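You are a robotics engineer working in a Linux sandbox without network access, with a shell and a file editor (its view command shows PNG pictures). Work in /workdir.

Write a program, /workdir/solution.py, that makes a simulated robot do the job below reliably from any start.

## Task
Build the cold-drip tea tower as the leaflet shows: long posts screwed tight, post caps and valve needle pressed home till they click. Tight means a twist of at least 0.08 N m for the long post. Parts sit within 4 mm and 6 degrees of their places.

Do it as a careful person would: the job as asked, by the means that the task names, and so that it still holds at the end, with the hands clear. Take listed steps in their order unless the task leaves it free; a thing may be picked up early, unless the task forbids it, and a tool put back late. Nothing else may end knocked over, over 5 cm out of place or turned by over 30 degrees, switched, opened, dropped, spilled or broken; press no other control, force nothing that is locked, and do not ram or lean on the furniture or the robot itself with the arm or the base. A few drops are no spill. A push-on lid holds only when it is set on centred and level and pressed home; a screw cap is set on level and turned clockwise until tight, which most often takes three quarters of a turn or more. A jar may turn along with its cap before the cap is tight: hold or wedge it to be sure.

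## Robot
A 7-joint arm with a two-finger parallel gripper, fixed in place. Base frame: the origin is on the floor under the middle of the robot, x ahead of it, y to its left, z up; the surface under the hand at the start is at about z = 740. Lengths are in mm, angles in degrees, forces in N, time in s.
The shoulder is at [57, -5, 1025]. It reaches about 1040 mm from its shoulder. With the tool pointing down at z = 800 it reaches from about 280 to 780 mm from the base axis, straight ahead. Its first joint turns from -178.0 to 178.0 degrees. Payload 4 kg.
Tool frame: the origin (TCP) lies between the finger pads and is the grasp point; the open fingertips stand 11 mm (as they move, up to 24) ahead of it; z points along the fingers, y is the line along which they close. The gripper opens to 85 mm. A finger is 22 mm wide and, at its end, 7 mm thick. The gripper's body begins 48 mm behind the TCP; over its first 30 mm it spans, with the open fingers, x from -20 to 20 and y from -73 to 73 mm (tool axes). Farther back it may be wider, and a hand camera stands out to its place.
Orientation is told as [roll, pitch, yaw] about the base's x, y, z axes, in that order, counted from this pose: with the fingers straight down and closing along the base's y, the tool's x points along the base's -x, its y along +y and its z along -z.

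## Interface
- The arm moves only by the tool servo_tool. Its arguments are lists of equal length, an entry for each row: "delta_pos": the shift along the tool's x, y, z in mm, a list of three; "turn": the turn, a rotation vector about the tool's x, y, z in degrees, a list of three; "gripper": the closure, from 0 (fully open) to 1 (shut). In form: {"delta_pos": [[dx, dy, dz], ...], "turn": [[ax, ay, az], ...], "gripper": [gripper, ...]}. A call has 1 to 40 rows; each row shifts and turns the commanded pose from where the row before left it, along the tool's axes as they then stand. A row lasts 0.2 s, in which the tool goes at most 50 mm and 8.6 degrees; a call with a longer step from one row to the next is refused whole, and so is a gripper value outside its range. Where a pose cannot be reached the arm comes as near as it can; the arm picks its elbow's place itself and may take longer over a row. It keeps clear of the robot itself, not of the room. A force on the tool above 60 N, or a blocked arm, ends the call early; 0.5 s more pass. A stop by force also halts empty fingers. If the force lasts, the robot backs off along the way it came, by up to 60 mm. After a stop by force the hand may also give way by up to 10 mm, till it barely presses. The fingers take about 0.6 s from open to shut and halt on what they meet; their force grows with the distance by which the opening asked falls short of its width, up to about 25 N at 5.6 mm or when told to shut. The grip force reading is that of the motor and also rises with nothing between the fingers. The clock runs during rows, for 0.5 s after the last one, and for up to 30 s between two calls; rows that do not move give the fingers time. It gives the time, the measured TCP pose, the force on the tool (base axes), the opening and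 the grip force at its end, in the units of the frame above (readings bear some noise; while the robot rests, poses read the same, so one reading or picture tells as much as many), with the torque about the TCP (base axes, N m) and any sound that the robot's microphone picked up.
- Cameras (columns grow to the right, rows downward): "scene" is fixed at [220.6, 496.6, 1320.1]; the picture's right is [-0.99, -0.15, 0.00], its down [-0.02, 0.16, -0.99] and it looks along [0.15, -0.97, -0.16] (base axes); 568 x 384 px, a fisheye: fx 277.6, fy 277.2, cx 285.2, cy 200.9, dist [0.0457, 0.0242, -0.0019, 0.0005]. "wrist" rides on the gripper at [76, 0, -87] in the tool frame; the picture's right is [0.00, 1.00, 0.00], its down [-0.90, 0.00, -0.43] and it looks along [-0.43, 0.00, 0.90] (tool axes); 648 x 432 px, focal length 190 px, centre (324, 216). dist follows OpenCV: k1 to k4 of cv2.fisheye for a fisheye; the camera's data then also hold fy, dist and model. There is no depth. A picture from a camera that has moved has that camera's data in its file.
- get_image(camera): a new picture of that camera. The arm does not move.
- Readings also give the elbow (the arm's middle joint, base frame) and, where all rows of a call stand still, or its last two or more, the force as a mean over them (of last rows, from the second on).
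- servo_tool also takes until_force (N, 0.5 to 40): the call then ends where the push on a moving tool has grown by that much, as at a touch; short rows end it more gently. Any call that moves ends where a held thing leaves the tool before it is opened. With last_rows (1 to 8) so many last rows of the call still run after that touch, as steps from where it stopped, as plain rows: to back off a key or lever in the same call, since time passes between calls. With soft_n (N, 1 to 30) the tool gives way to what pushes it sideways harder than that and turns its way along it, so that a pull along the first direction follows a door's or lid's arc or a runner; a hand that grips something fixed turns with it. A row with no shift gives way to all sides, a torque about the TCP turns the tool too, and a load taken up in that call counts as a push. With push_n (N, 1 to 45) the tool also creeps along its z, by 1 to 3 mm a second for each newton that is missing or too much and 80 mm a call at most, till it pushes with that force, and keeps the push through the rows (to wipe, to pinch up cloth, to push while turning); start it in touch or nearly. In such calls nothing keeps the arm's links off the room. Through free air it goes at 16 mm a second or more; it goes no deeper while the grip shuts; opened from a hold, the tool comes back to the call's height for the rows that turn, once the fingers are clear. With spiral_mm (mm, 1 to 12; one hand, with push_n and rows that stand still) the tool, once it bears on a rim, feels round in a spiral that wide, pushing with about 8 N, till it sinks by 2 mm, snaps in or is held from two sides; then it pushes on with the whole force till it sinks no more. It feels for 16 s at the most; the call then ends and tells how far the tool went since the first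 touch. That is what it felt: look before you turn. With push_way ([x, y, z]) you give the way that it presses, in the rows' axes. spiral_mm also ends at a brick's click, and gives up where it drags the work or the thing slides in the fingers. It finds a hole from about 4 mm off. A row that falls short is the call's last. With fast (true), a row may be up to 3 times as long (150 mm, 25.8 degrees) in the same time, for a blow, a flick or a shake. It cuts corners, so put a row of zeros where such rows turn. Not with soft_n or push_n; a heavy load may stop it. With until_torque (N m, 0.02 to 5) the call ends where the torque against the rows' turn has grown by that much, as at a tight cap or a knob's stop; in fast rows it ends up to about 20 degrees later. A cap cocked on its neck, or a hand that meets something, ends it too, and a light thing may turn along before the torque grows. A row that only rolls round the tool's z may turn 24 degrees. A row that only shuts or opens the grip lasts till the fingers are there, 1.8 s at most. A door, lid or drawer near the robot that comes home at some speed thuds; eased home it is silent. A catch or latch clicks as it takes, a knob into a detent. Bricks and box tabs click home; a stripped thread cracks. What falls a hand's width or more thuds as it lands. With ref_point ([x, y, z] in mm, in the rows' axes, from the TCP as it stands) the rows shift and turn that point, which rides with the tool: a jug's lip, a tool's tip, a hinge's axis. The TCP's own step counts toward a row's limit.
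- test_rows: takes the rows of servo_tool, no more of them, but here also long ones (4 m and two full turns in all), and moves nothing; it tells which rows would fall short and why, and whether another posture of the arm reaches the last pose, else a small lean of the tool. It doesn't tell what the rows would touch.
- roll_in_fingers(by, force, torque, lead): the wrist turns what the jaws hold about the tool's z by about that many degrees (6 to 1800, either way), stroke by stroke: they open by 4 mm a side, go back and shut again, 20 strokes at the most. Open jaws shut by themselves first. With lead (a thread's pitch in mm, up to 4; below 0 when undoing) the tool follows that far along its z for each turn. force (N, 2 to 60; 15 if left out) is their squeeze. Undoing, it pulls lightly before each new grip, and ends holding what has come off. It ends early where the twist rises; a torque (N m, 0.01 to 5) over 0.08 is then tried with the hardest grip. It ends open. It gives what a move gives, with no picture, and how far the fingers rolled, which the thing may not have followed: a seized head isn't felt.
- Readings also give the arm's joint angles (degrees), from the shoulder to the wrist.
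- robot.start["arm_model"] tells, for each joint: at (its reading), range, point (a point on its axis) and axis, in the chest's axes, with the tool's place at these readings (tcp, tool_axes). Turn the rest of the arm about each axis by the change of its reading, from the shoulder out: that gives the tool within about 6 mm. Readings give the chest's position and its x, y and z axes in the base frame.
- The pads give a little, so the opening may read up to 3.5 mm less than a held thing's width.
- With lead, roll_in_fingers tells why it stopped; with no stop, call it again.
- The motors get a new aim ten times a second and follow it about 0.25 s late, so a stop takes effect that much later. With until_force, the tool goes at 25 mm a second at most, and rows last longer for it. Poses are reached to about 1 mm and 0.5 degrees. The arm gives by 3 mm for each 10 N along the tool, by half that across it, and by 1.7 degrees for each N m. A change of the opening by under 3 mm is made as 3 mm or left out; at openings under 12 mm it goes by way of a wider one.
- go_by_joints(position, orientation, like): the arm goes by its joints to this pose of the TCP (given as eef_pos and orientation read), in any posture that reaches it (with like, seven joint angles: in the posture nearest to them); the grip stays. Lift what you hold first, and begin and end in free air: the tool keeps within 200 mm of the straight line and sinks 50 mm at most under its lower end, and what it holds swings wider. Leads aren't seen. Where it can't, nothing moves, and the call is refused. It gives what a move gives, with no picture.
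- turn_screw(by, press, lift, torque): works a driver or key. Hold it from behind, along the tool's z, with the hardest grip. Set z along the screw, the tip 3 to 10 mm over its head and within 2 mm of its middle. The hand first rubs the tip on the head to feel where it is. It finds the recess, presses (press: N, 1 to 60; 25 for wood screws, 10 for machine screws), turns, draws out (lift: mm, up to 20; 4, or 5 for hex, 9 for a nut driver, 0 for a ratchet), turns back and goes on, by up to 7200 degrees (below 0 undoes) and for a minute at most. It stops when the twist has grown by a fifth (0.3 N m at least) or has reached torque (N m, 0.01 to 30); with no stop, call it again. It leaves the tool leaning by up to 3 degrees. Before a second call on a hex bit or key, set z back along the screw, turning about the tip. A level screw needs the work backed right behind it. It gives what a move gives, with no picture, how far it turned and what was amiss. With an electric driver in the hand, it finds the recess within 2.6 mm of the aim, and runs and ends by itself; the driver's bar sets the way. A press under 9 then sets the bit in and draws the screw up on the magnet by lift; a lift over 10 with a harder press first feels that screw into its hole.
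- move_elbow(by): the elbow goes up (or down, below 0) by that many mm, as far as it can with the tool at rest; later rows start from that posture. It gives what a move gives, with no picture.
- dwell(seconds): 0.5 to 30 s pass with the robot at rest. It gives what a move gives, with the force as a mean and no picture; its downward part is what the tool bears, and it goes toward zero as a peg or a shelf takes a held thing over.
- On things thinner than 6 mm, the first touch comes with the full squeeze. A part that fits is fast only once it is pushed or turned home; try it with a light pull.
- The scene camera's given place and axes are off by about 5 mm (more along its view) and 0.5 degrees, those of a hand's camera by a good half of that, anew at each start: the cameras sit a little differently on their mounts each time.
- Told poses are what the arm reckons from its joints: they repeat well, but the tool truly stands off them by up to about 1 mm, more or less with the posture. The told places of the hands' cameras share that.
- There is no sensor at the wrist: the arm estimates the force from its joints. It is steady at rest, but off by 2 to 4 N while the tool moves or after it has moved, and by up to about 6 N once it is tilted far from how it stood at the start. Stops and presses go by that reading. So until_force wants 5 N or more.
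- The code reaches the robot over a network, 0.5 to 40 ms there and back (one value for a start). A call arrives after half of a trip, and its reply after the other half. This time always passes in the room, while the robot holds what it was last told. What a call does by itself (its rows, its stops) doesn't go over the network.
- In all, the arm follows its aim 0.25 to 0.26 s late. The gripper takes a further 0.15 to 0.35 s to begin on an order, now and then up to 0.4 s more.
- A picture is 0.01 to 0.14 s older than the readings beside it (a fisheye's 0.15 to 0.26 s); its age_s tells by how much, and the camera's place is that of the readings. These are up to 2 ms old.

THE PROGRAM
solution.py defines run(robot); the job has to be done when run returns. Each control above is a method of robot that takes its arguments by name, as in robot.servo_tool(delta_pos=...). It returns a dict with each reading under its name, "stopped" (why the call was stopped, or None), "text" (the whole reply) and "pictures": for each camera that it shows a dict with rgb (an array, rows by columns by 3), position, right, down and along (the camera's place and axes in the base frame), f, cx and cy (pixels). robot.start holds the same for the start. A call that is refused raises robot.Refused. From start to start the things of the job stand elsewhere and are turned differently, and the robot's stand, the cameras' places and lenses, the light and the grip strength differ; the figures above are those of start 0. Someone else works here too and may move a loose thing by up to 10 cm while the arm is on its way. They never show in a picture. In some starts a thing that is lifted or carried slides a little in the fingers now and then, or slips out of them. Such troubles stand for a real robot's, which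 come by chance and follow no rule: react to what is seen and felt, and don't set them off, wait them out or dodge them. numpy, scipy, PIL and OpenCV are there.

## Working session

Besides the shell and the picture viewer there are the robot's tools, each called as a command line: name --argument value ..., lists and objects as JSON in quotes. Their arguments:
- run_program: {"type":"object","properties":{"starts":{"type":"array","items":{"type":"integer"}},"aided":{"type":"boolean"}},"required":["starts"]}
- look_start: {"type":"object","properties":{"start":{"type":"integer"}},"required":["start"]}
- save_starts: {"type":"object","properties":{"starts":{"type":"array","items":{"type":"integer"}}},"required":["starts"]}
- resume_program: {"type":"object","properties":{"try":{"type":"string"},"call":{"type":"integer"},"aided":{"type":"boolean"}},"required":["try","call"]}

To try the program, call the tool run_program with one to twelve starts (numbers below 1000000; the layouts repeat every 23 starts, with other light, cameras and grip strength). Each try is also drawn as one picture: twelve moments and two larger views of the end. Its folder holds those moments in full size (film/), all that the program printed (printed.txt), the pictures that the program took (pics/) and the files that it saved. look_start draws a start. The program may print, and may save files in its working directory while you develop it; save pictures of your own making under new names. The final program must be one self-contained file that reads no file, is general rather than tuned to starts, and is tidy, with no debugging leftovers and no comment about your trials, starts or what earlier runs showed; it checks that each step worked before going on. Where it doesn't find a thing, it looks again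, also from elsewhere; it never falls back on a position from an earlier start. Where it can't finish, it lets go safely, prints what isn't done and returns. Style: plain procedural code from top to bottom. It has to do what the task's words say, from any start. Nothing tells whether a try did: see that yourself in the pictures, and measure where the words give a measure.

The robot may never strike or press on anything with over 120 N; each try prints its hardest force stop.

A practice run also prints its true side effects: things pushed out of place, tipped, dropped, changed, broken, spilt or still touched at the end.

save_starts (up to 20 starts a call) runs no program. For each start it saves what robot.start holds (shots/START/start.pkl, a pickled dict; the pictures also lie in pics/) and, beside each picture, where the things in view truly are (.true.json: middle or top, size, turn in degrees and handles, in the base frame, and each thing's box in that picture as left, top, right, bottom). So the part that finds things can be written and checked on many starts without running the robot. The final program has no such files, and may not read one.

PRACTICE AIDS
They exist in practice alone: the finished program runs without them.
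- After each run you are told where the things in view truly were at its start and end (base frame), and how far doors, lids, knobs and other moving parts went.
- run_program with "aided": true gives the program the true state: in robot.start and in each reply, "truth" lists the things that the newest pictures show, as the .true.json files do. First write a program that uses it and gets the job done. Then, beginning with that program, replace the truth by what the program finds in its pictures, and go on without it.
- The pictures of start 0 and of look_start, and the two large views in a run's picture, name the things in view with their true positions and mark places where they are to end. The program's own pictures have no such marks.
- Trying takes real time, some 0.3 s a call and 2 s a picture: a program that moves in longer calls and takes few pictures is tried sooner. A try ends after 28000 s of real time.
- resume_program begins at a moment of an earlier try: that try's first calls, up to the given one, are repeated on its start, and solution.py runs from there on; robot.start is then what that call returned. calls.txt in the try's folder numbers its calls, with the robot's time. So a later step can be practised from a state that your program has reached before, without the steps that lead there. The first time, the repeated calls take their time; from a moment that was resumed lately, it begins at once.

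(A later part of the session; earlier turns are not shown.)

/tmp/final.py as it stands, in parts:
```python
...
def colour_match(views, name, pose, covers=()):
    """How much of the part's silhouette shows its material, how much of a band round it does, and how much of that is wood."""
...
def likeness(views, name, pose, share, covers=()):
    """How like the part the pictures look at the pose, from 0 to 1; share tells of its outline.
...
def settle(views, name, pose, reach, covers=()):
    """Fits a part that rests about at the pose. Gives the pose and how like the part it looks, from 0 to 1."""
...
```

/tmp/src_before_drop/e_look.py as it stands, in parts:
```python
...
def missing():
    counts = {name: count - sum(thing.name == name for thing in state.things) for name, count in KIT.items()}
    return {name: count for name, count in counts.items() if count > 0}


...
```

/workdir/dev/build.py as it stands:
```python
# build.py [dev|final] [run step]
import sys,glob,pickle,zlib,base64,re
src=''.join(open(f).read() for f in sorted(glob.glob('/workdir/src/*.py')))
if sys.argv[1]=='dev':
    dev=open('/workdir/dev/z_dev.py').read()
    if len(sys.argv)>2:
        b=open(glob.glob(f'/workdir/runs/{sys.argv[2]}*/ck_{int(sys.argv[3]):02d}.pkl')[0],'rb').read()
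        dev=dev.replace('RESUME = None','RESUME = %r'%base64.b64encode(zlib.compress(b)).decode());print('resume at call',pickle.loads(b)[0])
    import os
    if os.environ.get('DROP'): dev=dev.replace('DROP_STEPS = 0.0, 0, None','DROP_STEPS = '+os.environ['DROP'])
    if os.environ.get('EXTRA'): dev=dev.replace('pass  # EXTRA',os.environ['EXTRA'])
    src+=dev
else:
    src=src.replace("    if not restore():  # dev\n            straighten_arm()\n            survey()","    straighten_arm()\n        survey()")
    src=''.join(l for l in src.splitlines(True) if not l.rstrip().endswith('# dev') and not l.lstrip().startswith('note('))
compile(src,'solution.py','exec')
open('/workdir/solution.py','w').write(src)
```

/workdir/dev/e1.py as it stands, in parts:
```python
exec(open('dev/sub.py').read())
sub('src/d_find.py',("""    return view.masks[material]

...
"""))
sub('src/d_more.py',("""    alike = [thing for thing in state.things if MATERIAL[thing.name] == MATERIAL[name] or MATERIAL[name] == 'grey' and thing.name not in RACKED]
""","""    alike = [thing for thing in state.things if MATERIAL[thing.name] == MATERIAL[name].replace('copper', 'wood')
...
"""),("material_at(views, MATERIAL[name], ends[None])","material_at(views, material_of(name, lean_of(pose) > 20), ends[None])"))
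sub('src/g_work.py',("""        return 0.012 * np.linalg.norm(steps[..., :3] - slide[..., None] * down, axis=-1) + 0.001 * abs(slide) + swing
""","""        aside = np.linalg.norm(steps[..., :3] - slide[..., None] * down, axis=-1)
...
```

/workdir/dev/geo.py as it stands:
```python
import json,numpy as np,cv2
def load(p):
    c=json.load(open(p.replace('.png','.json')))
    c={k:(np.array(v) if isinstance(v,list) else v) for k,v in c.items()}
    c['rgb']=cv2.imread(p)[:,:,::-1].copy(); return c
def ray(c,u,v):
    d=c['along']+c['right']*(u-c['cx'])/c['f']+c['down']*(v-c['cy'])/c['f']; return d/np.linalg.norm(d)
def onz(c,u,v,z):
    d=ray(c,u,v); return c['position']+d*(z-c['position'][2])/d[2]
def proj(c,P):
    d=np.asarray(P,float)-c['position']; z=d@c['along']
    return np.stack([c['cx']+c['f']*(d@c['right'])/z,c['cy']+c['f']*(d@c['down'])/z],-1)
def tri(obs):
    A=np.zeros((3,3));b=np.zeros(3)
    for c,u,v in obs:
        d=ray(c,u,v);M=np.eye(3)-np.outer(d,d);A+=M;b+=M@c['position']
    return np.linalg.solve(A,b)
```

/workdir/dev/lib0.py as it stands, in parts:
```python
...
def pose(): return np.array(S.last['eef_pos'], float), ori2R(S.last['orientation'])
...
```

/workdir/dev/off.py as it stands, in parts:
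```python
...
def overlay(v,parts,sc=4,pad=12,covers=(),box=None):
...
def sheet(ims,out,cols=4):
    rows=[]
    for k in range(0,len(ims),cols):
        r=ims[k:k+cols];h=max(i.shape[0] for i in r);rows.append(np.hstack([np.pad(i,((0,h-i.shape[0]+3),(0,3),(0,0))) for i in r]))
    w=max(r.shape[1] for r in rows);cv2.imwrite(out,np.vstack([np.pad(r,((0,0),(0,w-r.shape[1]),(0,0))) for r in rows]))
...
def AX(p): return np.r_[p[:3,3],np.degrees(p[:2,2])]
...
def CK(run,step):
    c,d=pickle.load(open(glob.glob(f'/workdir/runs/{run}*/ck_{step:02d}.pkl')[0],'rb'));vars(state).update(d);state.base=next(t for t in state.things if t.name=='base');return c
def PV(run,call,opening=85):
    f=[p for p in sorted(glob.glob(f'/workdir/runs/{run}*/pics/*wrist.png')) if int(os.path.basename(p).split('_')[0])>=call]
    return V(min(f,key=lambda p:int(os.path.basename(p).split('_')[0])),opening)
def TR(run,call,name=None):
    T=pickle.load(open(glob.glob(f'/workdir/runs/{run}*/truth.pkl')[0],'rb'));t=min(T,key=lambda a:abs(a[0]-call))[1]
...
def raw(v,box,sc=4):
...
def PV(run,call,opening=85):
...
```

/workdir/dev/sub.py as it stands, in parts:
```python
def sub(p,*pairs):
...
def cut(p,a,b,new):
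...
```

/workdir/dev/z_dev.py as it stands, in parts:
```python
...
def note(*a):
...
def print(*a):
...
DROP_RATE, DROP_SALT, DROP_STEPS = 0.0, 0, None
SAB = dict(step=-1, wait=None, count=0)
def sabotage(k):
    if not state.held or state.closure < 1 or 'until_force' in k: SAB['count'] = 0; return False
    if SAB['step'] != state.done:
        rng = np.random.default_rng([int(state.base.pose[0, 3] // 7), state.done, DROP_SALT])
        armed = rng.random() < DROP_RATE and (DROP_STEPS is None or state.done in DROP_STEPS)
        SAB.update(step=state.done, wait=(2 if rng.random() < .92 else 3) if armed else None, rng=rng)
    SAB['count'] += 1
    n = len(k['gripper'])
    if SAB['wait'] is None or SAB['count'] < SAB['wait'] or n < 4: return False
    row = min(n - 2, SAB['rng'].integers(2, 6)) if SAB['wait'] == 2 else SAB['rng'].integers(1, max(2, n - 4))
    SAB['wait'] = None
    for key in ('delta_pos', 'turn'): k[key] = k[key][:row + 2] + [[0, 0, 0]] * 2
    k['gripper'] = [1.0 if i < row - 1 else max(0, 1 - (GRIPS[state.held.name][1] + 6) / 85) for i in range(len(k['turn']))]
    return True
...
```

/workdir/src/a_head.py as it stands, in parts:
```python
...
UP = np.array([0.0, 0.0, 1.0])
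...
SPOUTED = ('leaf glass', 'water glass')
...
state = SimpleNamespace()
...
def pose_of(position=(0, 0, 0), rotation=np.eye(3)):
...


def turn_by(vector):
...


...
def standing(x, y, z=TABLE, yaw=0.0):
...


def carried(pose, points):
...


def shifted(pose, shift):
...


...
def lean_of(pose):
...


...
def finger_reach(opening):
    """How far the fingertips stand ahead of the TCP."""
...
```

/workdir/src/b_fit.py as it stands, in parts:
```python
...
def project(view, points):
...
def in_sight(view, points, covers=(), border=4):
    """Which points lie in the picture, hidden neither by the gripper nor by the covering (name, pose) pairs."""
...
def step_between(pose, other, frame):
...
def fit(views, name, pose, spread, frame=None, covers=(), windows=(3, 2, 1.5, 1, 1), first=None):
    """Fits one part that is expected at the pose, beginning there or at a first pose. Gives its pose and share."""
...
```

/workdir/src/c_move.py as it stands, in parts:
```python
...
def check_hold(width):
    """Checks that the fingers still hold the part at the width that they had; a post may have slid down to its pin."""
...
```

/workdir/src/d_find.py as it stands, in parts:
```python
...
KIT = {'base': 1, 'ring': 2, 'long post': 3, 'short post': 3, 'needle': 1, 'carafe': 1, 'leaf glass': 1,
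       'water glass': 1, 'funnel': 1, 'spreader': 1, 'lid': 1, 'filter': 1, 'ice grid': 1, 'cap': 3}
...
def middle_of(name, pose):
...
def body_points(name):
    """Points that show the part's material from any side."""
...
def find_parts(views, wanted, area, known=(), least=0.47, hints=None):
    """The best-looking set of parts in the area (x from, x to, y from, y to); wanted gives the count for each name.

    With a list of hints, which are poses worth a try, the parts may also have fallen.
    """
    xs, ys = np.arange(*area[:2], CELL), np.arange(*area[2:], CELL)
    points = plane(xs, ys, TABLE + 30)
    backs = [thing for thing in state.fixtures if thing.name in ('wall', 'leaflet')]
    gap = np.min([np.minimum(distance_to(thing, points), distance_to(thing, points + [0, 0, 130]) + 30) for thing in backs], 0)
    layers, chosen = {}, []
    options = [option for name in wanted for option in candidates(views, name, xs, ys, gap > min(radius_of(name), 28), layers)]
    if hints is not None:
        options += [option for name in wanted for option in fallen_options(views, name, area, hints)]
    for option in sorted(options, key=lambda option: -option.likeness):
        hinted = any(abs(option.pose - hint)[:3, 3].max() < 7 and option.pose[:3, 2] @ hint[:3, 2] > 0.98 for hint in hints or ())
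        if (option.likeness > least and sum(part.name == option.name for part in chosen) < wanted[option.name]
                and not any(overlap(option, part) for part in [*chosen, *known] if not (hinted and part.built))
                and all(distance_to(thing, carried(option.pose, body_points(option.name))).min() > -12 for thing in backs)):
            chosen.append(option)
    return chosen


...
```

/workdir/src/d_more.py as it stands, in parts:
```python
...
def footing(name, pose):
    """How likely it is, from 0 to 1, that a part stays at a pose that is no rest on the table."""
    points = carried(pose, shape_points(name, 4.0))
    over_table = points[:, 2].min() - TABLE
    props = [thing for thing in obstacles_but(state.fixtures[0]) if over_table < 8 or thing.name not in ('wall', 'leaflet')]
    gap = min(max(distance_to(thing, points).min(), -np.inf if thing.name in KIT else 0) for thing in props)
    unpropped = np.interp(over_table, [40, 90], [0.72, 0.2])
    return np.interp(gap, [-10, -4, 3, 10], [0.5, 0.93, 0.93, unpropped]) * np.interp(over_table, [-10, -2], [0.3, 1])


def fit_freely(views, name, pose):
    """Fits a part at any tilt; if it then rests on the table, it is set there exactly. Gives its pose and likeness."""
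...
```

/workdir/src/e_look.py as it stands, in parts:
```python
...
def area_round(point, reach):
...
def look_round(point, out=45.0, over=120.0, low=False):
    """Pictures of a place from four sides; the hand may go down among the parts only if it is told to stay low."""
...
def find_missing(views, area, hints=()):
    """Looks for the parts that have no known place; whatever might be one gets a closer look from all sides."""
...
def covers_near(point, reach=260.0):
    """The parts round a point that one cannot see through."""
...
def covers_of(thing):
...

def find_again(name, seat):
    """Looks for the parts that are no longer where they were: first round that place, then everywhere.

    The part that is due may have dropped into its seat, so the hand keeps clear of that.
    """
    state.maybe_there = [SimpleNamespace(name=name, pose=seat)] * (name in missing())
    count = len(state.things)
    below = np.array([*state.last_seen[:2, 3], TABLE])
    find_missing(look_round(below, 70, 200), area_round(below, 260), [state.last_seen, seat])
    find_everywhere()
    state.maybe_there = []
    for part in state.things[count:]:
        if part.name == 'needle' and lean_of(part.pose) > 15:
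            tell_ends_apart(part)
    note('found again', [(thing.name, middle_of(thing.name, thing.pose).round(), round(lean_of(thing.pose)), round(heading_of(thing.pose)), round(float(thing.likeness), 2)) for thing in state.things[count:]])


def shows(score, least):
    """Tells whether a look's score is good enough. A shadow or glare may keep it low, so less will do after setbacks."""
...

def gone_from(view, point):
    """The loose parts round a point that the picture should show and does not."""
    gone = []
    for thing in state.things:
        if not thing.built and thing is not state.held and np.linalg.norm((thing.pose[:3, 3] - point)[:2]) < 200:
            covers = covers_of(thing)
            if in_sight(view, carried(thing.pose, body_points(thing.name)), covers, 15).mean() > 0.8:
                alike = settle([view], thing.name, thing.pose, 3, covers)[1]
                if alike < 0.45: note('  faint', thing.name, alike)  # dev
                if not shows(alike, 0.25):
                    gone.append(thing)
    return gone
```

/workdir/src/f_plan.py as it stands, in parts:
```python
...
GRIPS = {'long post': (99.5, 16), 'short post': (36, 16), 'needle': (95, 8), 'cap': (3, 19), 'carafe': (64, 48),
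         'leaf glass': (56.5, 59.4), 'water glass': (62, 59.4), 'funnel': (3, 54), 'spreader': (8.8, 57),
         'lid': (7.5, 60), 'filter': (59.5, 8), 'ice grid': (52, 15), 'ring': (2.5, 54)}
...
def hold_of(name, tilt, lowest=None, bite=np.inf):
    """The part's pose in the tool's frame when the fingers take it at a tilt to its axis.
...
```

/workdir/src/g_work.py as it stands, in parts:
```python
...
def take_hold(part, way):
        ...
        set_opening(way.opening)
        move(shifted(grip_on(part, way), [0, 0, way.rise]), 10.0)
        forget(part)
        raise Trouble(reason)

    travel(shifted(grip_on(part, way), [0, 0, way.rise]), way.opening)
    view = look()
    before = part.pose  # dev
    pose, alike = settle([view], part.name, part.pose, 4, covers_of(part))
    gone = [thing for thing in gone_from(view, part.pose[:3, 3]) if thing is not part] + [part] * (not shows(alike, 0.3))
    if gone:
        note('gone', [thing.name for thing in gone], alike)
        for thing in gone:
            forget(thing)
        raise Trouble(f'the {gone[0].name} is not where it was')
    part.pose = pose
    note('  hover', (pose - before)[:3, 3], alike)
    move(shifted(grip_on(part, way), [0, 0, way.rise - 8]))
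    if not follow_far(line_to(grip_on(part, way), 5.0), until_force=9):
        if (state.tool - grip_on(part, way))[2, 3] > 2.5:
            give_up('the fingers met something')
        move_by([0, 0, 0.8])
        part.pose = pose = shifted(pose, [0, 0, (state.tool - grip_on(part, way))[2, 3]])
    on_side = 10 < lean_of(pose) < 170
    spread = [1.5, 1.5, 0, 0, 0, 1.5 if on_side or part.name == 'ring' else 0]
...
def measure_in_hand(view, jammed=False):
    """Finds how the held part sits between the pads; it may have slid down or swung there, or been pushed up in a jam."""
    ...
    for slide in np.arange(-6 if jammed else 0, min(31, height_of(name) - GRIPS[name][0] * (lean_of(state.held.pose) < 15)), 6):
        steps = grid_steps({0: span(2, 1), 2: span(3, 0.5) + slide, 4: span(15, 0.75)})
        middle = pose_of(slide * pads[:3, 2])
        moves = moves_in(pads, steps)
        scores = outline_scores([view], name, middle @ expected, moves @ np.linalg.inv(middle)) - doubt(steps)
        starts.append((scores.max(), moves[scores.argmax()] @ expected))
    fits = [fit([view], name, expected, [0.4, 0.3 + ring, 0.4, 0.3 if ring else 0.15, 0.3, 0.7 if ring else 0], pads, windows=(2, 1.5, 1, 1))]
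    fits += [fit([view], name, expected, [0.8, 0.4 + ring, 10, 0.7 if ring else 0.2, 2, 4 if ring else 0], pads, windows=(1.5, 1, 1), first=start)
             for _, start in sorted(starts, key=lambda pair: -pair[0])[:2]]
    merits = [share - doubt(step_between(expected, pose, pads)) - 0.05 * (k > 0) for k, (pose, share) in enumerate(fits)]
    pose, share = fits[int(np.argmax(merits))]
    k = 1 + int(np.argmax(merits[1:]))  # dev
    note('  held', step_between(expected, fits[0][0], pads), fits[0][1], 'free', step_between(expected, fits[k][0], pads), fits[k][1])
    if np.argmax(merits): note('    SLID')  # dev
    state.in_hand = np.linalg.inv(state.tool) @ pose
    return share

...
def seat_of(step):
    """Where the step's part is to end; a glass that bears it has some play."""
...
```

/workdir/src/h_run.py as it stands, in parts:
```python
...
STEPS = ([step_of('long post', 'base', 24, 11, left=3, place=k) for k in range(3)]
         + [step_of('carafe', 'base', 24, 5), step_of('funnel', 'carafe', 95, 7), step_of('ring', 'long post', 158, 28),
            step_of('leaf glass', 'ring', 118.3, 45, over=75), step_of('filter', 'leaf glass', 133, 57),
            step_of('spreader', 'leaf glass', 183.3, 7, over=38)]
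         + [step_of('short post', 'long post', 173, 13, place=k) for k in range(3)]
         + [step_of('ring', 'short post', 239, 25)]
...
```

```bash
cd /workdir && grep -n "STEP 18" -A16 runs/061_start151/log.txt | cut -c1-170; awk '$1>=590 && $1<=600' runs/061_start151/moves.txt | cut -c1-75,150-240; cat > dev/q2.py <<'E'
exec(open('dev/off.py').read())
run='061_start151'
CK(run,18)
state.things=[t for t in state.things if t.name!='ice grid']
calls=[int(l.split()[0]) for l in open(f'runs/{run}/calls.txt') if 'get_image' in l]
cs=[c for c in calls if c>595][:4];print(cs)
views=[PV(run,c) for c in cs]
step=STEPS[18];seat=seat_of(step);name='ice grid'
print(AX(seat),TR(run,600,'grid'))
covers=covers_near(seat[:3,3],200)
p,sh=fit(views,name,seat,[.8,.8,0,0,0,0],covers=covers,windows=(2,1.5,1,1));print(AX(p),sh,colour_match(views,name,p,covers),likeness(views,name,p,sh,covers),footing(name,p))
p,a=fit_freely(views,name,seat);print(AX(p),a)
sheet([overlay(v,[(name,p)],sc=300,pad=30,covers=covers) for v in views]+[raw(PV(run,228),(0,0,648,432),1)],'v/a.png',3)
CK(run,7);v=PV(run,228,26);l=next(t for t in state.things if t.name=='lid');print(project(v,l.pose[:3,3]),settle([v],'lid',l.pose,3,covers_of(l))[1],colour_match([v],'lid',l.pose),fit([v],'lid',l.pose,[1,1,0,0,0,0])[1])
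E
python dev/q2.py
```

```text
302:[577] STEP 18 ice grid
303-[577]   way [ 417.95 -267.13  740.      0.     -0.  ] merit 19.96 open 33 tilt 0.0 terms [-36.73 446.64 816.5    1.73   0.     0.  ]
304-[580]   hover [ 0.05 -0.04  0.  ] 0.81
305-[583]   close [-0.38  0.01  0.  ] 0.84 off [ 0.23  0.11  0.29 -0.22 -0.16  0.36]
306-[584]   width 14.4
307-[584]   in hand [-0.18  0.   -0.1  -0.   -0.1   0.  ]
308-[588]   held [ 0.49  0.03  0.5  -0.03  0.05  0.  ] 0.49 free [-0.04 -0.01  5.64 -0.05 -0.57 -0.  ] 0.81
309-[588]     SLID
310-[588]   tower [-0.13  0.24 -0.22  0.06 -0.08 -0.04] 0.76
311-[588]   bearer [0.06 0.12] 0.64 [0.08 0.16] 0.63 
312-[590]   held [0.01 0.   0.   0.01 0.02 0.  ] 0.78 free [-0.02  0.01  0.04  0.02  0.02  0.  ] 0.78
313-[590]   tower [ 0.27  0.02 -0.35  0.04 -0.09  0.09] 0.76
314-[590]   bearer [0.05 0.08] 0.65 [0.16 0.13] 0.63 
315-[593]     at 82 [ 0.31  0.04  0.06  0.   -0.16  0.02]
316-[595]     STOP stopped in row 12: the held thing left the tool; the commanded pose is now the measured one
317-[595] PRINT Trouble: the ice grid slipped out of the fingers
318-[632]   elbow [-97.12 -58.68  20.75] [-50.9  -34.85   6.55] [-14.7, 26.6, 54.6, 103.8, -24.1, 62.2, -109.9] [-27.9, 22.0, 34.1, 103.3, -13.9, 59.0, -120.5]
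591 servo_tool 2 1179.9 [500.2, 125.3, 1169.3] [-0.5, 0.6, -163.2] J [1.1, , 1.0] 14.4 None []
592 servo_tool 1 1180.6 [499.9, 125.7, 1165.8] [0.0, 0.7, -163.2] J [-0.1, 3, 0.7] 14.4 None []
593 servo_tool 1 1181.3 [500.1, 125.8, 1162.1] [0.0, 0.8, -163.2] J [-0.3, , 1.3] 14.4 None []
594 servo_tool 8 1183.4 [499.9, 125.6, 1155.4] [0.0, 0.8, -163.2] J [-0.5,  1.6] 14.4 None []
595 servo_tool 29 1186.1 [500.6, 125.9, 1127.5] [0.0, 0.7, -163.2] J [-1.2, 2.1] 0.0 stopped in row 12: the held thing left the tool; the commanded pose is now the me
596 servo_tool 25 1191.7 [370.3, 185.5, 989.4] [-0.2, 0.0, -14.4] J [-11.6,.8, 1.5] 0.0 None []
597 servo_tool 1 1193.2 [370.4, 185.5, 989.6] [-0.1, 0.0, -14.2] J [-11.7, 3, 0.9] 84.6 None []
599 servo_tool 15 1196.9 [504.8, 251.9, 988.9] [-0.1, 0.1, -105.7] J [13.7,, 1.4] 84.6 None []
[598, 600, 602, 604]
[499.82 125.36 998.     0.    -0.  ] [('ice grid', [501.0, 126.0, 1031.0], 0, 150.0, [998.0, 1064.0])]
[499.27 125.95 998.    -0.     0.  ] 0.7771084337349398 [0.99 0.53 0.33] 0.447332565556343 0.93
[499.82 125.36 998.     0.     0.  ] 0.0
[324.08 115.96] 0.21817034723140108 [0.22 0.   0.  ] 0.6403508771929824
```

View /workdir/v/a.png

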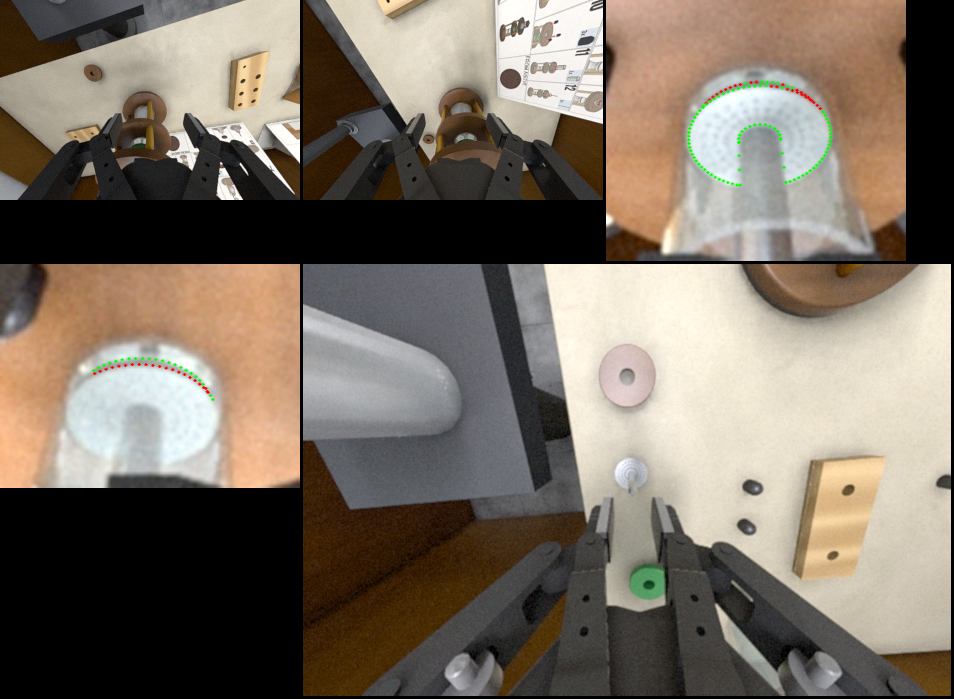

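```bash
cd /workdir && cat > dev/e.py <<'E'
exec(open('dev/sub.py').read())
sub('src/e_look.py',
('''def find_again(name, seat):
    """Looks for the parts that are no longer where they were: first round that place, then everywhere.
''','''def find_on_tower(name, seat):
    """Looks for a missing part in its seat, where a glass may blur its colour, and then round about it."""
    middle = middle_of(name, seat)
    views, covers = look_round(middle), covers_near(middle, 200)
    pose, share = fit(views, name, shifted(seat, 2 * UP), [1, 1, 3, 0, 0, 0], covers=covers, windows=(3, 2, 1.5, 1, 1))
    note('  in seat?', (pose - seat)[:3, 3], share, colour_match(views, name, pose, covers))
    if share * min(1, colour_match(views, name, pose, covers)[0] / 0.6) > 0.55:
        state.things.append(SimpleNamespace(name=name, pose=pose, likeness=share, built=False))
    else:
        find_missing(views, area_round(middle, 150), [seat])


def find_again(name, seat):
    """Looks for the parts that are no longer where they were: first round that place, then everywhere.
'''),
("""    find_missing(look_round(below, 70, 200), area_round(below, 260), [state.last_seen, seat])
""","""    if name in missing() and np.linalg.norm((below - seat[:3, 3])[:2]) < 100:
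        find_on_tower(name, seat)
    if missing():
        find_missing(look_round(below, 70, 200), area_round(below, 260), [state.last_seen, seat])
"""),
('''def gone_from(view, point):''','''def spotted(view, part, reach):
    """Where a loose part shows about at its known place, by its colour or, as in glare, by a clear outline; or None."""
    covers = covers_of(part)
    pose, alike = settle([view], part.name, part.pose, reach, covers)
    share = fit([view], part.name, pose, [0.3, 0.3, 0, 0, 0, 0], covers=covers, windows=(1, 1))[1]
    if alike < 0.45: note('  faint', part.name, alike, share)  # dev
    return pose if shows(alike, 0.28) or share > 0.58 else None


def gone_from(view, point):'''))
cut('src/e_look.py',"    gone = []\n",None,"""    near = [part for part in state.things if not part.built and np.linalg.norm((part.pose[:3, 3] - point)[:2]) < 200]
    due = [part for part in near if in_sight(view, carried(part.pose, body_points(part.name)), covers_of(part), 15).mean() > 0.8]
    return [part for part in due if spotted(view, part, 3) is None]
""") if False else None
s=open('src/e_look.py').read();k=s.index("    gone = []\n")
open('src/e_look.py','w').write(s[:k]+"""    near = [part for part in state.things if not part.built and np.linalg.norm((part.pose[:3, 3] - point)[:2]) < 200]
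    due = [part for part in near if in_sight(view, carried(part.pose, body_points(part.name)), covers_of(part), 15).mean() > 0.8]
    return [part for part in due if spotted(view, part, 3) is None]
""")
sub('src/g_work.py',
("""    pose, alike = settle([view], part.name, part.pose, 4, covers_of(part))
    gone = [thing for thing in gone_from(view, part.pose[:3, 3]) if thing is not part] + [part] * (not shows(alike, 0.3))
    if gone:
        note('gone', [thing.name for thing in gone], alike)
""","""    pose = spotted(view, part, 4)
    gone = [thing for thing in gone_from(view, part.pose[:3, 3]) if thing is not part] + [part] * (pose is None)
    if gone:
        note('gone', [thing.name for thing in gone])
"""),("(pose - before)[:3, 3], alike)","(pose - before)[:3, 3])"),
("""             for _, start in sorted(starts, key=lambda pair: -pair[0])[:2]]""","""             for _, start in sorted(starts, key=lambda pair: -pair[0])[:4]]"""))
sub('src/d_find.py',("if not (hinted and part.built))","if not (part.built and (hinted or part.name in SPOUTED)))"))
sub('src/d_more.py',("-np.inf if thing.name in KIT else 0)","-np.inf if thing.name in KIT and thing.name not in SPOUTED else 0)"))
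sub('dev/z_dev.py',("""def sabotage(k):
""","""LOW = dict(step=-1)
def sabotage_low(k):
    import sys
    f = sys._getframe(); names = []
    while f: names.append(f.f_code.co_name); f = f.f_back
    if not state.held or 'set_in' not in names or 'lower' not in names: return False
    if LOW['step'] != state.done:
        rng = np.random.default_rng([int(state.base.pose[0, 3] // 7), state.done, DROP_SALT])
        LOW.update(step=state.done, count=0, rng=rng, wait=rng.integers(3, 6) if rng.random() < -DROP_RATE and (DROP_STEPS is None or state.done in DROP_STEPS) else None)
    LOW['count'] += 1
    if LOW['wait'] is None or LOW['count'] < LOW['wait']: return False
    LOW['wait'] = None
    row = LOW['rng'].integers(0, max(1, len(k['gripper']) // 2))
    for key in ('delta_pos', 'turn'): k[key] = k[key][:row] + [[0, 0, 0]] * 4
    k['gripper'] = [1.0 if i < row else max(0, 1 - (GRIPS[state.held.name][1] + 5) / 85) for i in range(len(k['turn']))]
    k.pop('until_force', None)
    return True
def sabotage(k):
    if DROP_RATE < 0: return sabotage_low(k)
"""))
E
python dev/e.py; grep -n "gone_from" src/*.py; grep -n "def lower" -A16 src/g_work.py | head -3
```

```text
src/e_look.py:184:def gone_from(view, point):
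src/g_work.py:21:    gone = [thing for thing in gone_from(view, part.pose[:3, 3]) if thing is not part] + [part] * (pose is None)
200:def lower(seat, depth):
201-    """Lowers the held part under a force guard, slowly where it passes the rim at the depth over its seat.
202-
```

```bash
cd /workdir && cat > dev/q2.py <<'E'
exec(open('dev/off.py').read())
run='061_start139'
CK(run,0)
for c in (74,76,84,90):
    v=PV(run,c,7.5)
    hold=min((hold_of('long post',s) for s in (10,-10)),key=lambda h:lean_of(v.tool@h))
    state.tool=v.tool;state.opening=7.5;state.in_hand=hold;state.held=SimpleNamespace(name='long post',pose=standing(0,0))
    state.reply={'stopped':None};check_hold(16);print(step_between(hold,state.in_hand,hold))
    measure_in_hand(v)
    pads=v.tool@pose_of([0,0,finger_reach(8)-4],turn_by([0, np.degrees(np.arctan2(-v.tool[2, 0], -v.tool[2, 2])), 0]))
    print('   ',[round(fit([v],'long post',v.tool@hold@pose_of([0,0,-s]),[0.8,0.4,0.01,0.2,2,0],pads,windows=(1.5,1,1))[1],2) for s in range(34,58,2)])
E
python dev/q2.py
```

```text
NOTE slid to 7.5
[  0.     0.   -34.59   0.     0.     0.  ]
  held [-0.52 -0.57 -0.31  0.23  0.14  0.  ] 0.5487572553318332 free [ 0.13 -0.5  17.76  0.33  0.76  0.  ] 0.7543029763508549
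    SLID
    [0.6, 0.65, 0.63, 0.53, 0.54, 0.54, 0.51, 0.55, 0.66, 0.74, 0.74, 0.72]
NOTE slid to 7.5
[  0.     0.   -34.59   0.     0.     0.  ]
  held [ 0.1  -0.44  0.06  0.18 -0.06  0.  ] 0.4679841170565052 free [ 0.25 -0.43 17.66  0.41  0.32  0.  ] 0.6793117997019489
    SLID
    [0.47, 0.48, 0.49, 0.55, 0.48, 0.45, 0.53, 0.53, 0.68, 0.69, 0.69, 0.63]
NOTE slid to 7.5
[  0.     0.   -34.59   0.     0.     0.  ]
  held [ 0.   -0.47 -0.    0.16 -0.02  0.  ] 0.4717707525694862 free [ 0.19 -0.44 17.04  0.38  1.01  0.  ] 0.7364309215936284
    SLID
    [0.48, 0.53, 0.53, 0.47, 0.49, 0.49, 0.45, 0.47, 0.59, 0.72, 0.7, 0.58]
NOTE slid to 7.5
[  0.     0.   -34.59   0.     0.     0.  ]
  held [ 0.12 -0.5   0.07  0.13 -0.07  0.  ] 0.4382489301467702 free [ 0.28 -0.46 16.63  0.3   0.42  0.  ] 0.6342735613865258
    SLID
    [0.49, 0.53, 0.53, 0.46, 0.53, 0.53, 0.4, 0.47, 0.58, 0.61, 0.61, 0.51]
```

```bash
cd /workdir && python dev/lint.py solution.py | tail -3; DROP="-0.55,1,None" python dev/build.py dev && grep -n "^DROP_RATE" solution.py
```

```text
twice run
2260 lines; longest [159, 169, 179, 208, 236] over 130: 42
["    if ends[1] < 2: note('  tight goal', ends)  # dev", '    heard(reply)  # dev', "        note('NOTE slid to', state.opening)", "            note('  elbow', aside, arm_for(state.tool[None]).elbow[0] - state.reply['elbow'], joints, state.reply['joint angles'])", "    note('UNTWIST', state.reply['joint angles'])", '            record(guess, views)  # dev', "    note('mount', state.mount)", "    note('mount', state.mount, 'area', state.area, 'base', P6(base.pose))", "    note('parts', [(thing.name, round(float(thing.likeness), 2)) for thing in state.things if thing.likeness < 0.6], missing())", "    note('  ends', AX(pose), ends_match(views, 'needle', pose)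 - ends_match(views, 'needle', flipped('needle', pose)))", "    record(SimpleNamespace(name='needle', pose=pose, likeness=-1), views)  # dev", "    note('found again', [(thing.name, middle_of(thing.name, thing.pose).round(), round(lean_of(thing.pose)), round(heading_of(thing.pose)), round(float(thing.likeness), 2)) for thing in state.things[count:]])", "                if alike < 0.45: note('  faint', thing.name, alike)  # dev", '    before = part.pose  # dev', "        note('gone', [thing.name for thing in gone], alike)", "    note('  hover', (pose - before)[:3, 3], alike)", "    note('  close', (pose - part.pose)[:3, 3], share, 'off', step_between(state.tool, grip_on(part, way), state.tool))", "        note('  felt', tips - TABLE, state.reply['eef_pos'], state.reply['wrist_force'], bool(state.reply['stopped']))", "    note('  width', state.opening)", "    note('  in hand', step)", '    k = 1 + int(np.argmax(merits[1:]))  # dev', "    note('  held', step_between(expected, fits[0][0], pads), fits[0][1], 'free', step_between(expected, fits[k][0], pads), fits[k][1])", "    if np.argmax(merits): note('    SLID')  # dev", "    note('  tower', step, share)", "            note('tower found', P6(found.pose), P6(base.pose))", "            note('tower turned', P6(base.pose))", "    note('  bearer', (near[0] - glass.pose)[:2, 3], near[1], (far[0] - glass.pose)[:2, 3], far[1], 'FAR' * (pose is far[0]))", "        if gain == 0.33: note('    at', above, step_between(tool_for(seat, above), state.tool, pose_of(held_pose()[:3, 3])))  # dev", "    note('    short', short, (held_pose() - seat)[:2, 3], state.reply['wrist_force'], state.reply['torque'])", "        note('  centred', off, (planned_seat(step) - held_pose())[:2, 3], state.reply['wrist_force'])", "        note('  roll', reply['eef_pos'],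 reply['stopped'], reply['text'].split('\\n')[-4:])", "    note('  pressed', state.reply['eef_pos'], state.reply['wrist_force'], state.clicks)", "    note('  eased', state.reply['eef_pos'], state.reply['wrist_force'], state.clicks)", "        note('  seated', (pose - left)[:2, 3], share, 'off seat', (pose - seat_of(step))[:2, 3])", "    note('  way', AX(part.pose), 'merit', way.merit, 'open', way.opening, 'tilt', lean_of(DOWN4 @ way.hold), 'terms', arm_terms(grip_on(part, way)))", "            note('ASIDE', part.name, AX(part.pose), AX(spot), lean_of(spot), 'room', way.room)", 'def bring_into_open(part):', '    return any(bring_into_open(thing) for thing in sorted(loose, key=lambda thing: distance_to(thing, points).min()))', "                note('PUSH', AX(part.pose), way, sense, tilt, aside, turn)", '    elif not any(put_ready(part, step, obstacles_but(part)) or bring_into_open(part) or push_free(part) or make_room_round(part)', "        if not state.setbacks: checkpoint(); note('STEP', state.done, STEPS[state.done].name)  # dev", '        if not restore():  # dev', "        note(__import__('traceback').format_exc())", 'import pickle, base64, zlib, time', 'def note(*a):', "    with open('log.txt', 'a') as f: _print('[%d]' % CALLS[0], *[round(float(x), 2) if isinstance(x, (float, np.floating)) else x for x in a], file=f)", "    note('PRINT', *a); _print(*a)", "        if 'sound' in l or 'heard' in l or 'click' in l or 'thud' in l: note('    SOUND', l[:200])", "    if reply.get('stopped') and 'as much as was asked' not in reply['stopped']: note('    STOP', reply['stopped'][:200])", "                with open('moves.txt', 'a') as m: _print(CALLS[0], n, len(k.get('turn', ())), q['time_s'], q['eef_pos'], q['orientation'], 'J', q['joint angles'], 'E', q['elbow'], 'F', q['wrist_force'],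 q['gripper_width'], q['stopped'],", "            if 'truth' in q: TRUTH.append((CALLS[0], q['truth']))", '                        things=pickle.loads(pickle.dumps(state.things)), fixtures=list(state.fixtures), truth=[]))', "    pickle.dump((RECORDS, state.mount, state.table_hue, state.area), open('drops.pkl', 'wb'))", "    note('  guess', guess.name, middle_of(guess.name, guess.pose).round(), round(lean_of(guess.pose)), guess.likeness)", "    pickle.dump((CALLS[0], d), open('ck_%02d.pkl' % state.done, 'wb'))", '    CALLS[0], d = pickle.loads(zlib.decompress(base64.b64decode(RESUME)))', "        if TRUTH: pickle.dump(TRUTH, open('truth.pkl', 'wb'))"]
2251:DROP_RATE, DROP_SALT, DROP_STEPS = -0.55,1,None
```

run_program --starts '[155,156,157,158,159,160]' --aided true

```text
start 155: the program ran to its end; ended at 397 s after 222 calls; force stops 0; side effects: none; picture: runs/062_start155/film.png
truly, at the start (base frame, mm): tower base middle [514.0, 130.0, 757.0], turned -90.0 degrees; short post middle [473.0, 523.0, 791.0], turned 111.0 degrees; short post middle [520.0, 541.0, 791.0], turned 111.0 degrees; short post middle [566.0, 558.0, 791.0], turned 111.0 degrees; shelf ring middle [387.0, 357.0, 747.0], turned -3.0 degrees; shelf ring middle [594.0, 358.0, 747.0], turned 159.0 degrees; glass carafe middle [351.0, 84.0, 779.0], turned -135.0 degrees; carafe funnel middle [520.0, -21.0, 748.0], turned 179.0 degrees; short leaf glass middle [568.0, -403.0, 776.0], turned -30.0 degrees; tall water glass middle [339.0, -236.0, 787.0], turned 177.0 degrees; drip spreader middle [695.0, 47.0, 748.0], turned -123.0 degrees; ice grid middle [444.0, -226.0, 773.0], turned -40.0 degrees; wooden lid middle [315.0, 190.0, 748.0], turned 107.0 degrees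; long post middle [456.0, 568.0, 827.0], turned 111.0 degrees; post cap middle [520.0, -212.0, 750.0], turned 12.0 degrees; long post middle [503.0, 586.0, 827.0], turned 111.0 degrees
truly, at the end (base frame, mm): tower base middle [490.0, 157.0, 757.0], turned -85.0 degrees; short post middle [473.0, 523.0, 791.0], turned 111.0 degrees; short post middle [520.0, 541.0, 791.0], turned 111.0 degrees; short post middle [566.0, 558.0, 791.0], turned 111.0 degrees; shelf ring middle [387.0, 357.0, 747.0], turned -4.0 degrees; shelf ring middle [594.0, 358.0, 747.0], turned 159.0 degrees; glass carafe middle [351.0, 84.0, 779.0], turned -135.0 degrees; carafe funnel middle [520.0, -21.0, 748.0], turned 179.0 degrees; short leaf glass middle [568.0, -403.0, 776.0], turned -30.0 degrees; tall water glass middle [339.0, -236.0, 787.0], turned 177.0 degrees; stemmed leaf filter middle [783.0, -90.0, 777.0], turned -148.0 degrees; drip spreader middle [695.0, 47.0, 748.0], turned -123.0 degrees; ice grid middle [444.0, -226.0, 773.0], turned -40.0 degrees; wooden lid middle [308.0, 185.0, 748.0], turned 108.0 degrees; long post middle [340.0, 204.0, 748.0], turned -147.0 degrees; post cap middle [520.0, -212.0, 750.0], turned 12.0 degrees
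Trouble: the long post slipped out of the fingers
Trouble: not found: long post
Stopped: not found: long post
Not done: long post, long post, long post, carafe, funnel, ring, leaf glass, filter, spreader, short post, short post, short post, ring, cap, cap, cap, water glass, needle, ice grid, lid
END done 0 cpu 79 time 396.7 MB 400

start 156: the program ran to its end; ended at 659 s after 285 calls; force stops 0; side effects: none; picture: runs/062_start156/film.png
truly, at the start (base frame, mm): tower base middle [519.0, -72.0, 757.0], turned -90.0 degrees; short post middle [578.0, 316.0, 791.0], turned 80.0 degrees; short post middle [628.0, 308.0, 791.0], turned 80.0 degrees; short post middle [677.0, 299.0, 791.0], turned 80.0 degrees; shelf ring middle [473.0, 162.0, 747.0], turned 105.0 degrees; shelf ring middle [684.0, 139.0, 747.0], turned 87.0 degrees; glass carafe middle [700.0, -153.0, 779.0], turned 22.0 degrees; carafe funnel middle [721.0, -259.0, 748.0], turned -180.0 degrees; short leaf glass middle [745.0, -352.0, 767.0], turned -83.0 degrees; tall water glass middle [381.0, -556.0, 787.0], turned 16.0 degrees; stemmed leaf filter middle [397.0, -379.0, 777.0], turned -85.0 degrees; drip spreader middle [557.0, -380.0, 748.0], turned 11.0 degrees; ice grid middle [515.0, -521.0, 773.0], turned -59.0 degrees; wooden lid middle [531.0, -244.0, 748.0], turned -124.0 degrees; long post middle [587.0, 363.0, 827.0], turned 80.0 degrees; post cap middle [403.0, -282.0, 750.0], turned -105.0 degrees
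truly, at the end (base frame, mm): tower base middle [697.0, -86.0, 766.0], turned -160.0 degrees; short post middle [578.0, 316.0, 791.0], turned 80.0 degrees; short post middle [628.0, 308.0, 791.0], turned 80.0 degrees; short post middle [677.0, 299.0, 791.0], turned 80.0 degrees; shelf ring middle [473.0, 162.0, 747.0], turned 105.0 degrees; shelf ring middle [679.0, 193.0, 747.0], turned 103.0 degrees; glass carafe middle [701.0, -221.0, 779.0], turned 21.0 degrees; carafe funnel middle [728.0, -279.0, 748.0], turned -168.0 degrees; short leaf glass middle [406.0, 341.0, 767.0], turned -167.0 degrees; tall water glass middle [381.0, -556.0, 787.0], turned 16.0 degrees; stemmed leaf filter middle [397.0, -379.0, 777.0], turned -85.0 degrees; drip spreader middle [557.0, -380.0, 748.0], turned 11.0 degrees; ice grid middle [515.0, -521.0, 773.0], turned -59.0 degrees; wooden lid middle [531.0, -244.0, 748.0], turned -124.0 degrees; long post middle [612.0, -104.0, 748.0], turned -36.0 degrees; post cap middle [403.0, -282.0, 750.0], turned -105.0 degrees
Trouble: the long post slipped out of the fingers
Trouble: the long post does not sit well in the fingers
Trouble: the arm was stopped: stopped in row 5: the arm was blocked; the commanded pose is now the measured one
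Trouble: the arm was stopped: stopped in row 34: the arm was blocked; the commanded pose is now the measured one
Trouble: the arm was stopped: stopped in row 5: the arm was blocked; the commanded pose is now the measured one
Trouble: the arm was stopped: stopped in row 40: the arm was blocked; the commanded pose is now the measured one
Trouble: the arm was stopped: stopped in row 6: the arm was blocked; the commanded pose is now the measured one
Trouble: the arm was stopped: stopped in row 10: the arm was blocked; the commanded pose is now the measured one
Stopped: the arm was stopped: stopped in row 10: the arm was blocked; the commanded pose is now the measured one
Not done: long post, carafe, funnel, ring, leaf glass, filter, spreader, short post, short post, short post, ring, cap, cap, cap, water glass, needle, ice grid, lid
Trouble: the arm was stopped: stopped in row 6: the arm was blocked; the commanded pose is now the measured one
END done 2 cpu 70 time 659.0 MB 345

start 157: the program ran to its end; ended at 1073 s after 491 calls; force stops 0; side effects: none; picture: runs/062_start157/film.png
truly, at the start (base frame, mm): tower base middle [537.0, 119.0, 757.0], turned -178.0 degrees; short post middle [337.0, 510.0, 791.0], turned 106.0 degrees; short post middle [385.0, 524.0, 791.0], turned 106.0 degrees; short post middle [433.0, 538.0, 791.0], turned 106.0 degrees; shelf ring middle [312.0, 284.0, 747.0], turned 10.0 degrees; shelf ring middle [517.0, 347.0, 747.0], turned 70.0 degrees; glass carafe middle [548.0, -37.0, 779.0], turned 81.0 degrees; carafe funnel middle [322.0, 122.0, 748.0], turned -148.0 degrees; short leaf glass middle [706.0, -143.0, 776.0], turned 31.0 degrees; tall water glass middle [323.0, -290.0, 787.0], turned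 96.0 degrees; stemmed leaf filter middle [385.0, 34.0, 777.0], turned -28.0 degrees; drip spreader middle [313.0, -158.0, 748.0], turned -90.0 degrees; ice grid middle [441.0, -329.0, 773.0], turned -15.0 degrees; wooden lid middle [429.0, -78.0, 748.0], turned 105.0 degrees; long post middle [324.0, 556.0, 827.0], turned 106.0 degrees; post cap middle [470.0, -166.0, 750.0], turned 9.0 degrees
truly, at the end (base frame, mm): tower base middle [539.0, 116.0, 757.0], turned -175.0 degrees; short post middle [337.0, 510.0, 791.0], turned 106.0 degrees; short post middle [385.0, 524.0, 791.0], turned 106.0 degrees; short post middle [433.0, 538.0, 791.0], turned 106.0 degrees; shelf ring middle [312.0, 284.0, 747.0], turned 10.0 degrees; shelf ring middle [539.0, 116.0, 906.0], turned 65.0 degrees; glass carafe middle [538.0, 115.0, 803.0], turned 83.0 degrees; carafe funnel middle [538.0, 115.0, 843.0], turned 141.0 degrees; short leaf glass middle [539.0, 116.0, 894.0], turned 65.0 degrees; tall water glass middle [323.0, -290.0, 787.0], turned 96.0 degrees; stemmed leaf filter middle [385.0, 34.0, 777.0], turned -28.0 degrees; drip spreader middle [313.0, -158.0, 748.0], turned -90.0 degrees; ice grid middle [441.0, -329.0, 773.0], turned -15.0 degrees; wooden lid middle [429.0, -78.0, 748.0], turned 105.0 degrees; long post middle [593.0, 154.0, 845.0], turned 92.0 degrees; post cap middle [470.0, -166.0, 750.0], turned 9.0 degrees
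Trouble: the long post slipped out of the fingers
Trouble: the carafe slipped out of the fingers
Trouble: the funnel slipped out of the fingers
Trouble: the leaf glass slipped out of the fingers
Trouble: not found: leaf glass
Stopped: not found: leaf glass
Not done: leaf glass, filter, spreader, short post, short post, short post, ring, cap, cap, cap, water glass, needle, ice grid, lid
END done 6 cpu 122 time 1073.3 MB 373

start 158: the program ran to its end; ended at 356 s after 196 calls; force stops 1, the hardest at 60 N; side effects: none; picture: runs/062_start158/film.png
truly, at the start (base frame, mm): tower base middle [464.0, 130.0, 757.0], turned -90.0 degrees; short post middle [353.0, 483.0, 791.0], turned 94.0 degrees; short post middle [403.0, 486.0, 791.0], turned 94.0 degrees; short post middle [453.0, 490.0, 791.0], turned 94.0 degrees; shelf ring middle [349.0, 342.0, 747.0], turned 110.0 degrees; shelf ring middle [541.0, 342.0, 747.0], turned 160.0 degrees; glass carafe middle [642.0, 50.0, 779.0], turned 39.0 degrees; carafe funnel middle [425.0, -125.0, 748.0], turned 68.0 degrees; short leaf glass middle [746.0, -66.0, 776.0], turned -113.0 degrees; tall water glass middle [688.0, -242.0, 787.0], turned 48.0 degrees; stemmed leaf filter middle [323.0, -339.0, 777.0], turned -129.0 degrees; drip spreader middle [310.0, 81.0, 748.0], turned 153.0 degrees; ice grid middle [456.0, -37.0, 773.0], turned -20.0 degrees; wooden lid middle [327.0, -78.0, 748.0], turned 28.0 degrees; long post middle [350.0, 531.0, 827.0], turned 94.0 degrees; post cap middle [374.0, -282.0, 750.0], turned -79.0 degrees
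truly, at the end (base frame, mm): tower base middle [542.0, -386.0, 767.0], turned -162.0 degrees; short post middle [354.0, 491.0, 791.0], turned 99.0 degrees; short post middle [403.0, 499.0, 791.0], turned 99.0 degrees; short post middle [453.0, 507.0, 791.0], turned 99.0 degrees; shelf ring middle [349.0, 342.0, 747.0], turned 110.0 degrees; shelf ring middle [540.0, 344.0, 747.0], turned 161.0 degrees; glass carafe middle [642.0, 50.0, 779.0], turned 39.0 degrees; carafe funnel middle [425.0, -125.0, 748.0], turned 68.0 degrees; short leaf glass middle [746.0, -66.0, 776.0], turned -113.0 degrees; tall water glass middle [688.0, -242.0, 787.0], turned 48.0 degrees; stemmed leaf filter middle [323.0, -339.0, 777.0], turned -129.0 degrees; drip spreader middle [310.0, 81.0, 748.0], turned 153.0 degrees; ice grid middle [456.0, -37.0, 773.0], turned -20.0 degrees; wooden lid middle [327.0, -78.0, 748.0], turned 28.0 degrees; long post middle [595.0, -342.0, 854.0], turned -14.0 degrees; post cap middle [374.0, -282.0, 750.0], turned -79.0 degrees
Trouble: the long post slipped out of the fingers
Trouble: the arm was stopped: stopped in row 6: the held thing left the tool; the commanded pose is now the measured one
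Trouble: the arm was stopped: stopped in row 8: the force on the tool passed its limit at 60 N (the readings are from after the stop); the commanded pose is now the measured one
Trouble: the arm was stopped: stopped in row 10: the arm was blocked; the commanded pose is now the measured one
Trouble: the arm was stopped: stopped in row 14: the arm was blocked; the commanded pose is now the measured one
Trouble: the arm was stopped: stopped in row 6: the arm was blocked; the commanded pose is now the measured one
Trouble: the arm was stopped: stopped in row 7: the arm was blocked; the commanded pose is now the measured one
Trouble: the arm was stopped: stopped in row 6: the arm was blocked; the commanded pose is now the measured one
Stopped: the arm was stopped: stopped in row 6: the arm was blocked; the commanded pose is now the measured one
Not done: long post, long post, long post, carafe, funnel, ring, leaf glass, filter, spreader, short post, short post, short post, ring, cap, cap, cap, water glass, needle, ice grid, lid
Trouble: the arm was stopped: stopped in row 39: the arm was blocked; the commanded pose is now the measured one
END done 0 cpu 48 time 356.2 MB 281

start 159: the program ran to its end; ended at 1252 s after 562 calls; force stops 0; side effects: none; picture: runs/062_start159/film.png
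truly, at the start (base frame, mm): tower base middle [495.0, 30.0, 757.0], turned -90.0 degrees; short post middle [474.0, 416.0, 791.0], turned 79.0 degrees; short post middle [523.0, 406.0, 791.0], turned 79.0 degrees; short post middle [572.0, 397.0, 791.0], turned 79.0 degrees; shelf ring middle [349.0, 242.0, 747.0], turned 110.0 degrees; shelf ring middle [557.0, 253.0, 747.0], turned 163.0 degrees; glass carafe middle [759.0, -206.0, 779.0], turned 127.0 degrees; carafe funnel middle [382.0, -184.0, 748.0], turned 78.0 degrees; short leaf glass middle [317.0, -39.0, 776.0], turned 69.0 degrees; tall water glass middle [440.0, -474.0, 787.0], turned -20.0 degrees; stemmed leaf filter middle [474.0, -120.0, 777.0], turned 40.0 degrees; drip spreader middle [411.0, -381.0, 748.0], turned 112.0 degrees; ice grid middle [323.0, -319.0, 773.0], turned -64.0 degrees; wooden lid middle [598.0, -164.0, 748.0], turned 74.0 degrees; long post middle [483.0, 463.0, 827.0], turned 79.0 degrees; post cap middle [394.0, -256.0, 750.0], turned -75.0 degrees
truly, at the end (base frame, mm): tower base middle [494.0, 30.0, 757.0], turned -91.0 degrees; short post middle [474.0, 416.0, 791.0], turned 79.0 degrees; short post middle [523.0, 406.0, 791.0], turned 79.0 degrees; short post middle [572.0, 397.0, 791.0], turned 79.0 degrees; shelf ring middle [349.0, 242.0, 747.0], turned 110.0 degrees; shelf ring middle [494.0, 29.0, 906.0], turned 150.0 degrees; glass carafe middle [494.0, 30.0, 803.0], turned -41.0 degrees; short leaf glass middle [494.0, 29.0, 894.0], turned -161.0 degrees; tall water glass middle [440.0, -474.0, 787.0], turned -20.0 degrees; drip spreader middle [411.0, -381.0, 748.0], turned 112.0 degrees; ice grid middle [323.0, -319.0, 773.0], turned -64.0 degrees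; long post middle [560.0, 29.0, 845.0], turned 41.0 degrees; long post middle [462.0, 87.0, 845.0], turned 106.0 degrees; copper valve needle middle [425.0, 425.0, 805.0], turned 79.0 degrees; tea tower leaflet middle [780.0, 225.0, 873.0], turned -92.0 degrees; post block middle [503.0, 435.0, 755.0], turned -101.0 degrees
Trouble: the long post slipped out of the fingers
Trouble: the carafe slipped out of the fingers
Trouble: the ring slipped out of the fingers
Trouble: the leaf glass slipped out of the fingers
Trouble: not found: leaf glass
Stopped: not found: leaf glass
Not done: leaf glass, filter, spreader, short post, short post, short post, ring, cap, cap, cap, water glass, needle, ice grid, lid
END done 6 cpu 177 time 1252.3 MB 379

start 160: the program ran to its end; ended at 1118 s after 503 calls; force stops 0; side effects: none; picture: runs/062_start160/film.png
truly, at the start (base frame, mm): tower base middle [581.0, -79.0, 757.0], turned 89.0 degrees; short post middle [431.0, 312.0, 791.0], turned 80.0 degrees; short post middle [480.0, 304.0, 791.0], turned 80.0 degrees; short post middle [529.0, 296.0, 791.0], turned 80.0 degrees; shelf ring middle [421.0, 145.0, 747.0], turned 118.0 degrees; shelf ring middle [632.0, 161.0, 747.0], turned -7.0 degrees; glass carafe middle [656.0, -249.0, 779.0], turned 86.0 degrees; carafe funnel middle [343.0, -43.0, 748.0], turned -160.0 degrees; short leaf glass middle [695.0, -395.0, 776.0], turned 9.0 degrees; tall water glass middle [450.0, -351.0, 787.0], turned 9.0 degrees; stemmed leaf filter middle [361.0, -174.0, 777.0], turned 6.0 degrees; drip spreader middle [331.0, -508.0, 748.0], turned -128.0 degrees; ice grid middle [454.0, -265.0, 773.0], turned 29.0 degrees; wooden lid middle [365.0,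 -260.0, 748.0], turned 15.0 degrees; long post middle [439.0, 360.0, 827.0], turned 80.0 degrees; post cap middle [377.0, -372.0, 750.0], turned 151.0 degrees
truly, at the end (base frame, mm): tower base middle [581.0, -80.0, 757.0], turned 89.0 degrees; short post middle [431.0, 312.0, 791.0], turned 80.0 degrees; short post middle [480.0, 304.0, 791.0], turned 80.0 degrees; short post middle [529.0, 296.0, 791.0], turned 80.0 degrees; shelf ring middle [581.0, -80.0, 906.0], turned 89.0 degrees; shelf ring middle [632.0, 161.0, 747.0], turned -7.0 degrees; glass carafe middle [580.0, -80.0, 803.0], turned 164.0 degrees; carafe funnel middle [581.0, -80.0, 843.0], turned 154.0 degrees; short leaf glass middle [581.0, -81.0, 894.0], turned 28.0 degrees; tall water glass middle [450.0, -351.0, 787.0], turned 9.0 degrees; stemmed leaf filter middle [580.0, -80.0, 910.0], turned 34.0 degrees; drip spreader middle [331.0, -508.0, 748.0], turned -128.0 degrees; ice grid middle [454.0, -265.0, 773.0], turned 29.0 degrees; wooden lid middle [365.0, -260.0, 748.0], turned 15.0 degrees; long post middle [613.0, -138.0, 845.0], turned 25.0 degrees; post cap middle [377.0, -372.0, 750.0], turned 151.0 degrees
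Trouble: the long post slipped out of the fingers
Trouble: the long post slipped out of the fingers
Trouble: the carafe slipped out of the fingers
Trouble: the carafe slipped out of the fingers
Trouble: the filter slipped out of the fingers
Trouble: not found: filter
Stopped: not found: filter
Not done: filter, spreader, short post, short post, short post, ring, cap, cap, cap, water glass, needle, ice grid, lid
END done 7 cpu 122 time 1117.8 MB 397
```

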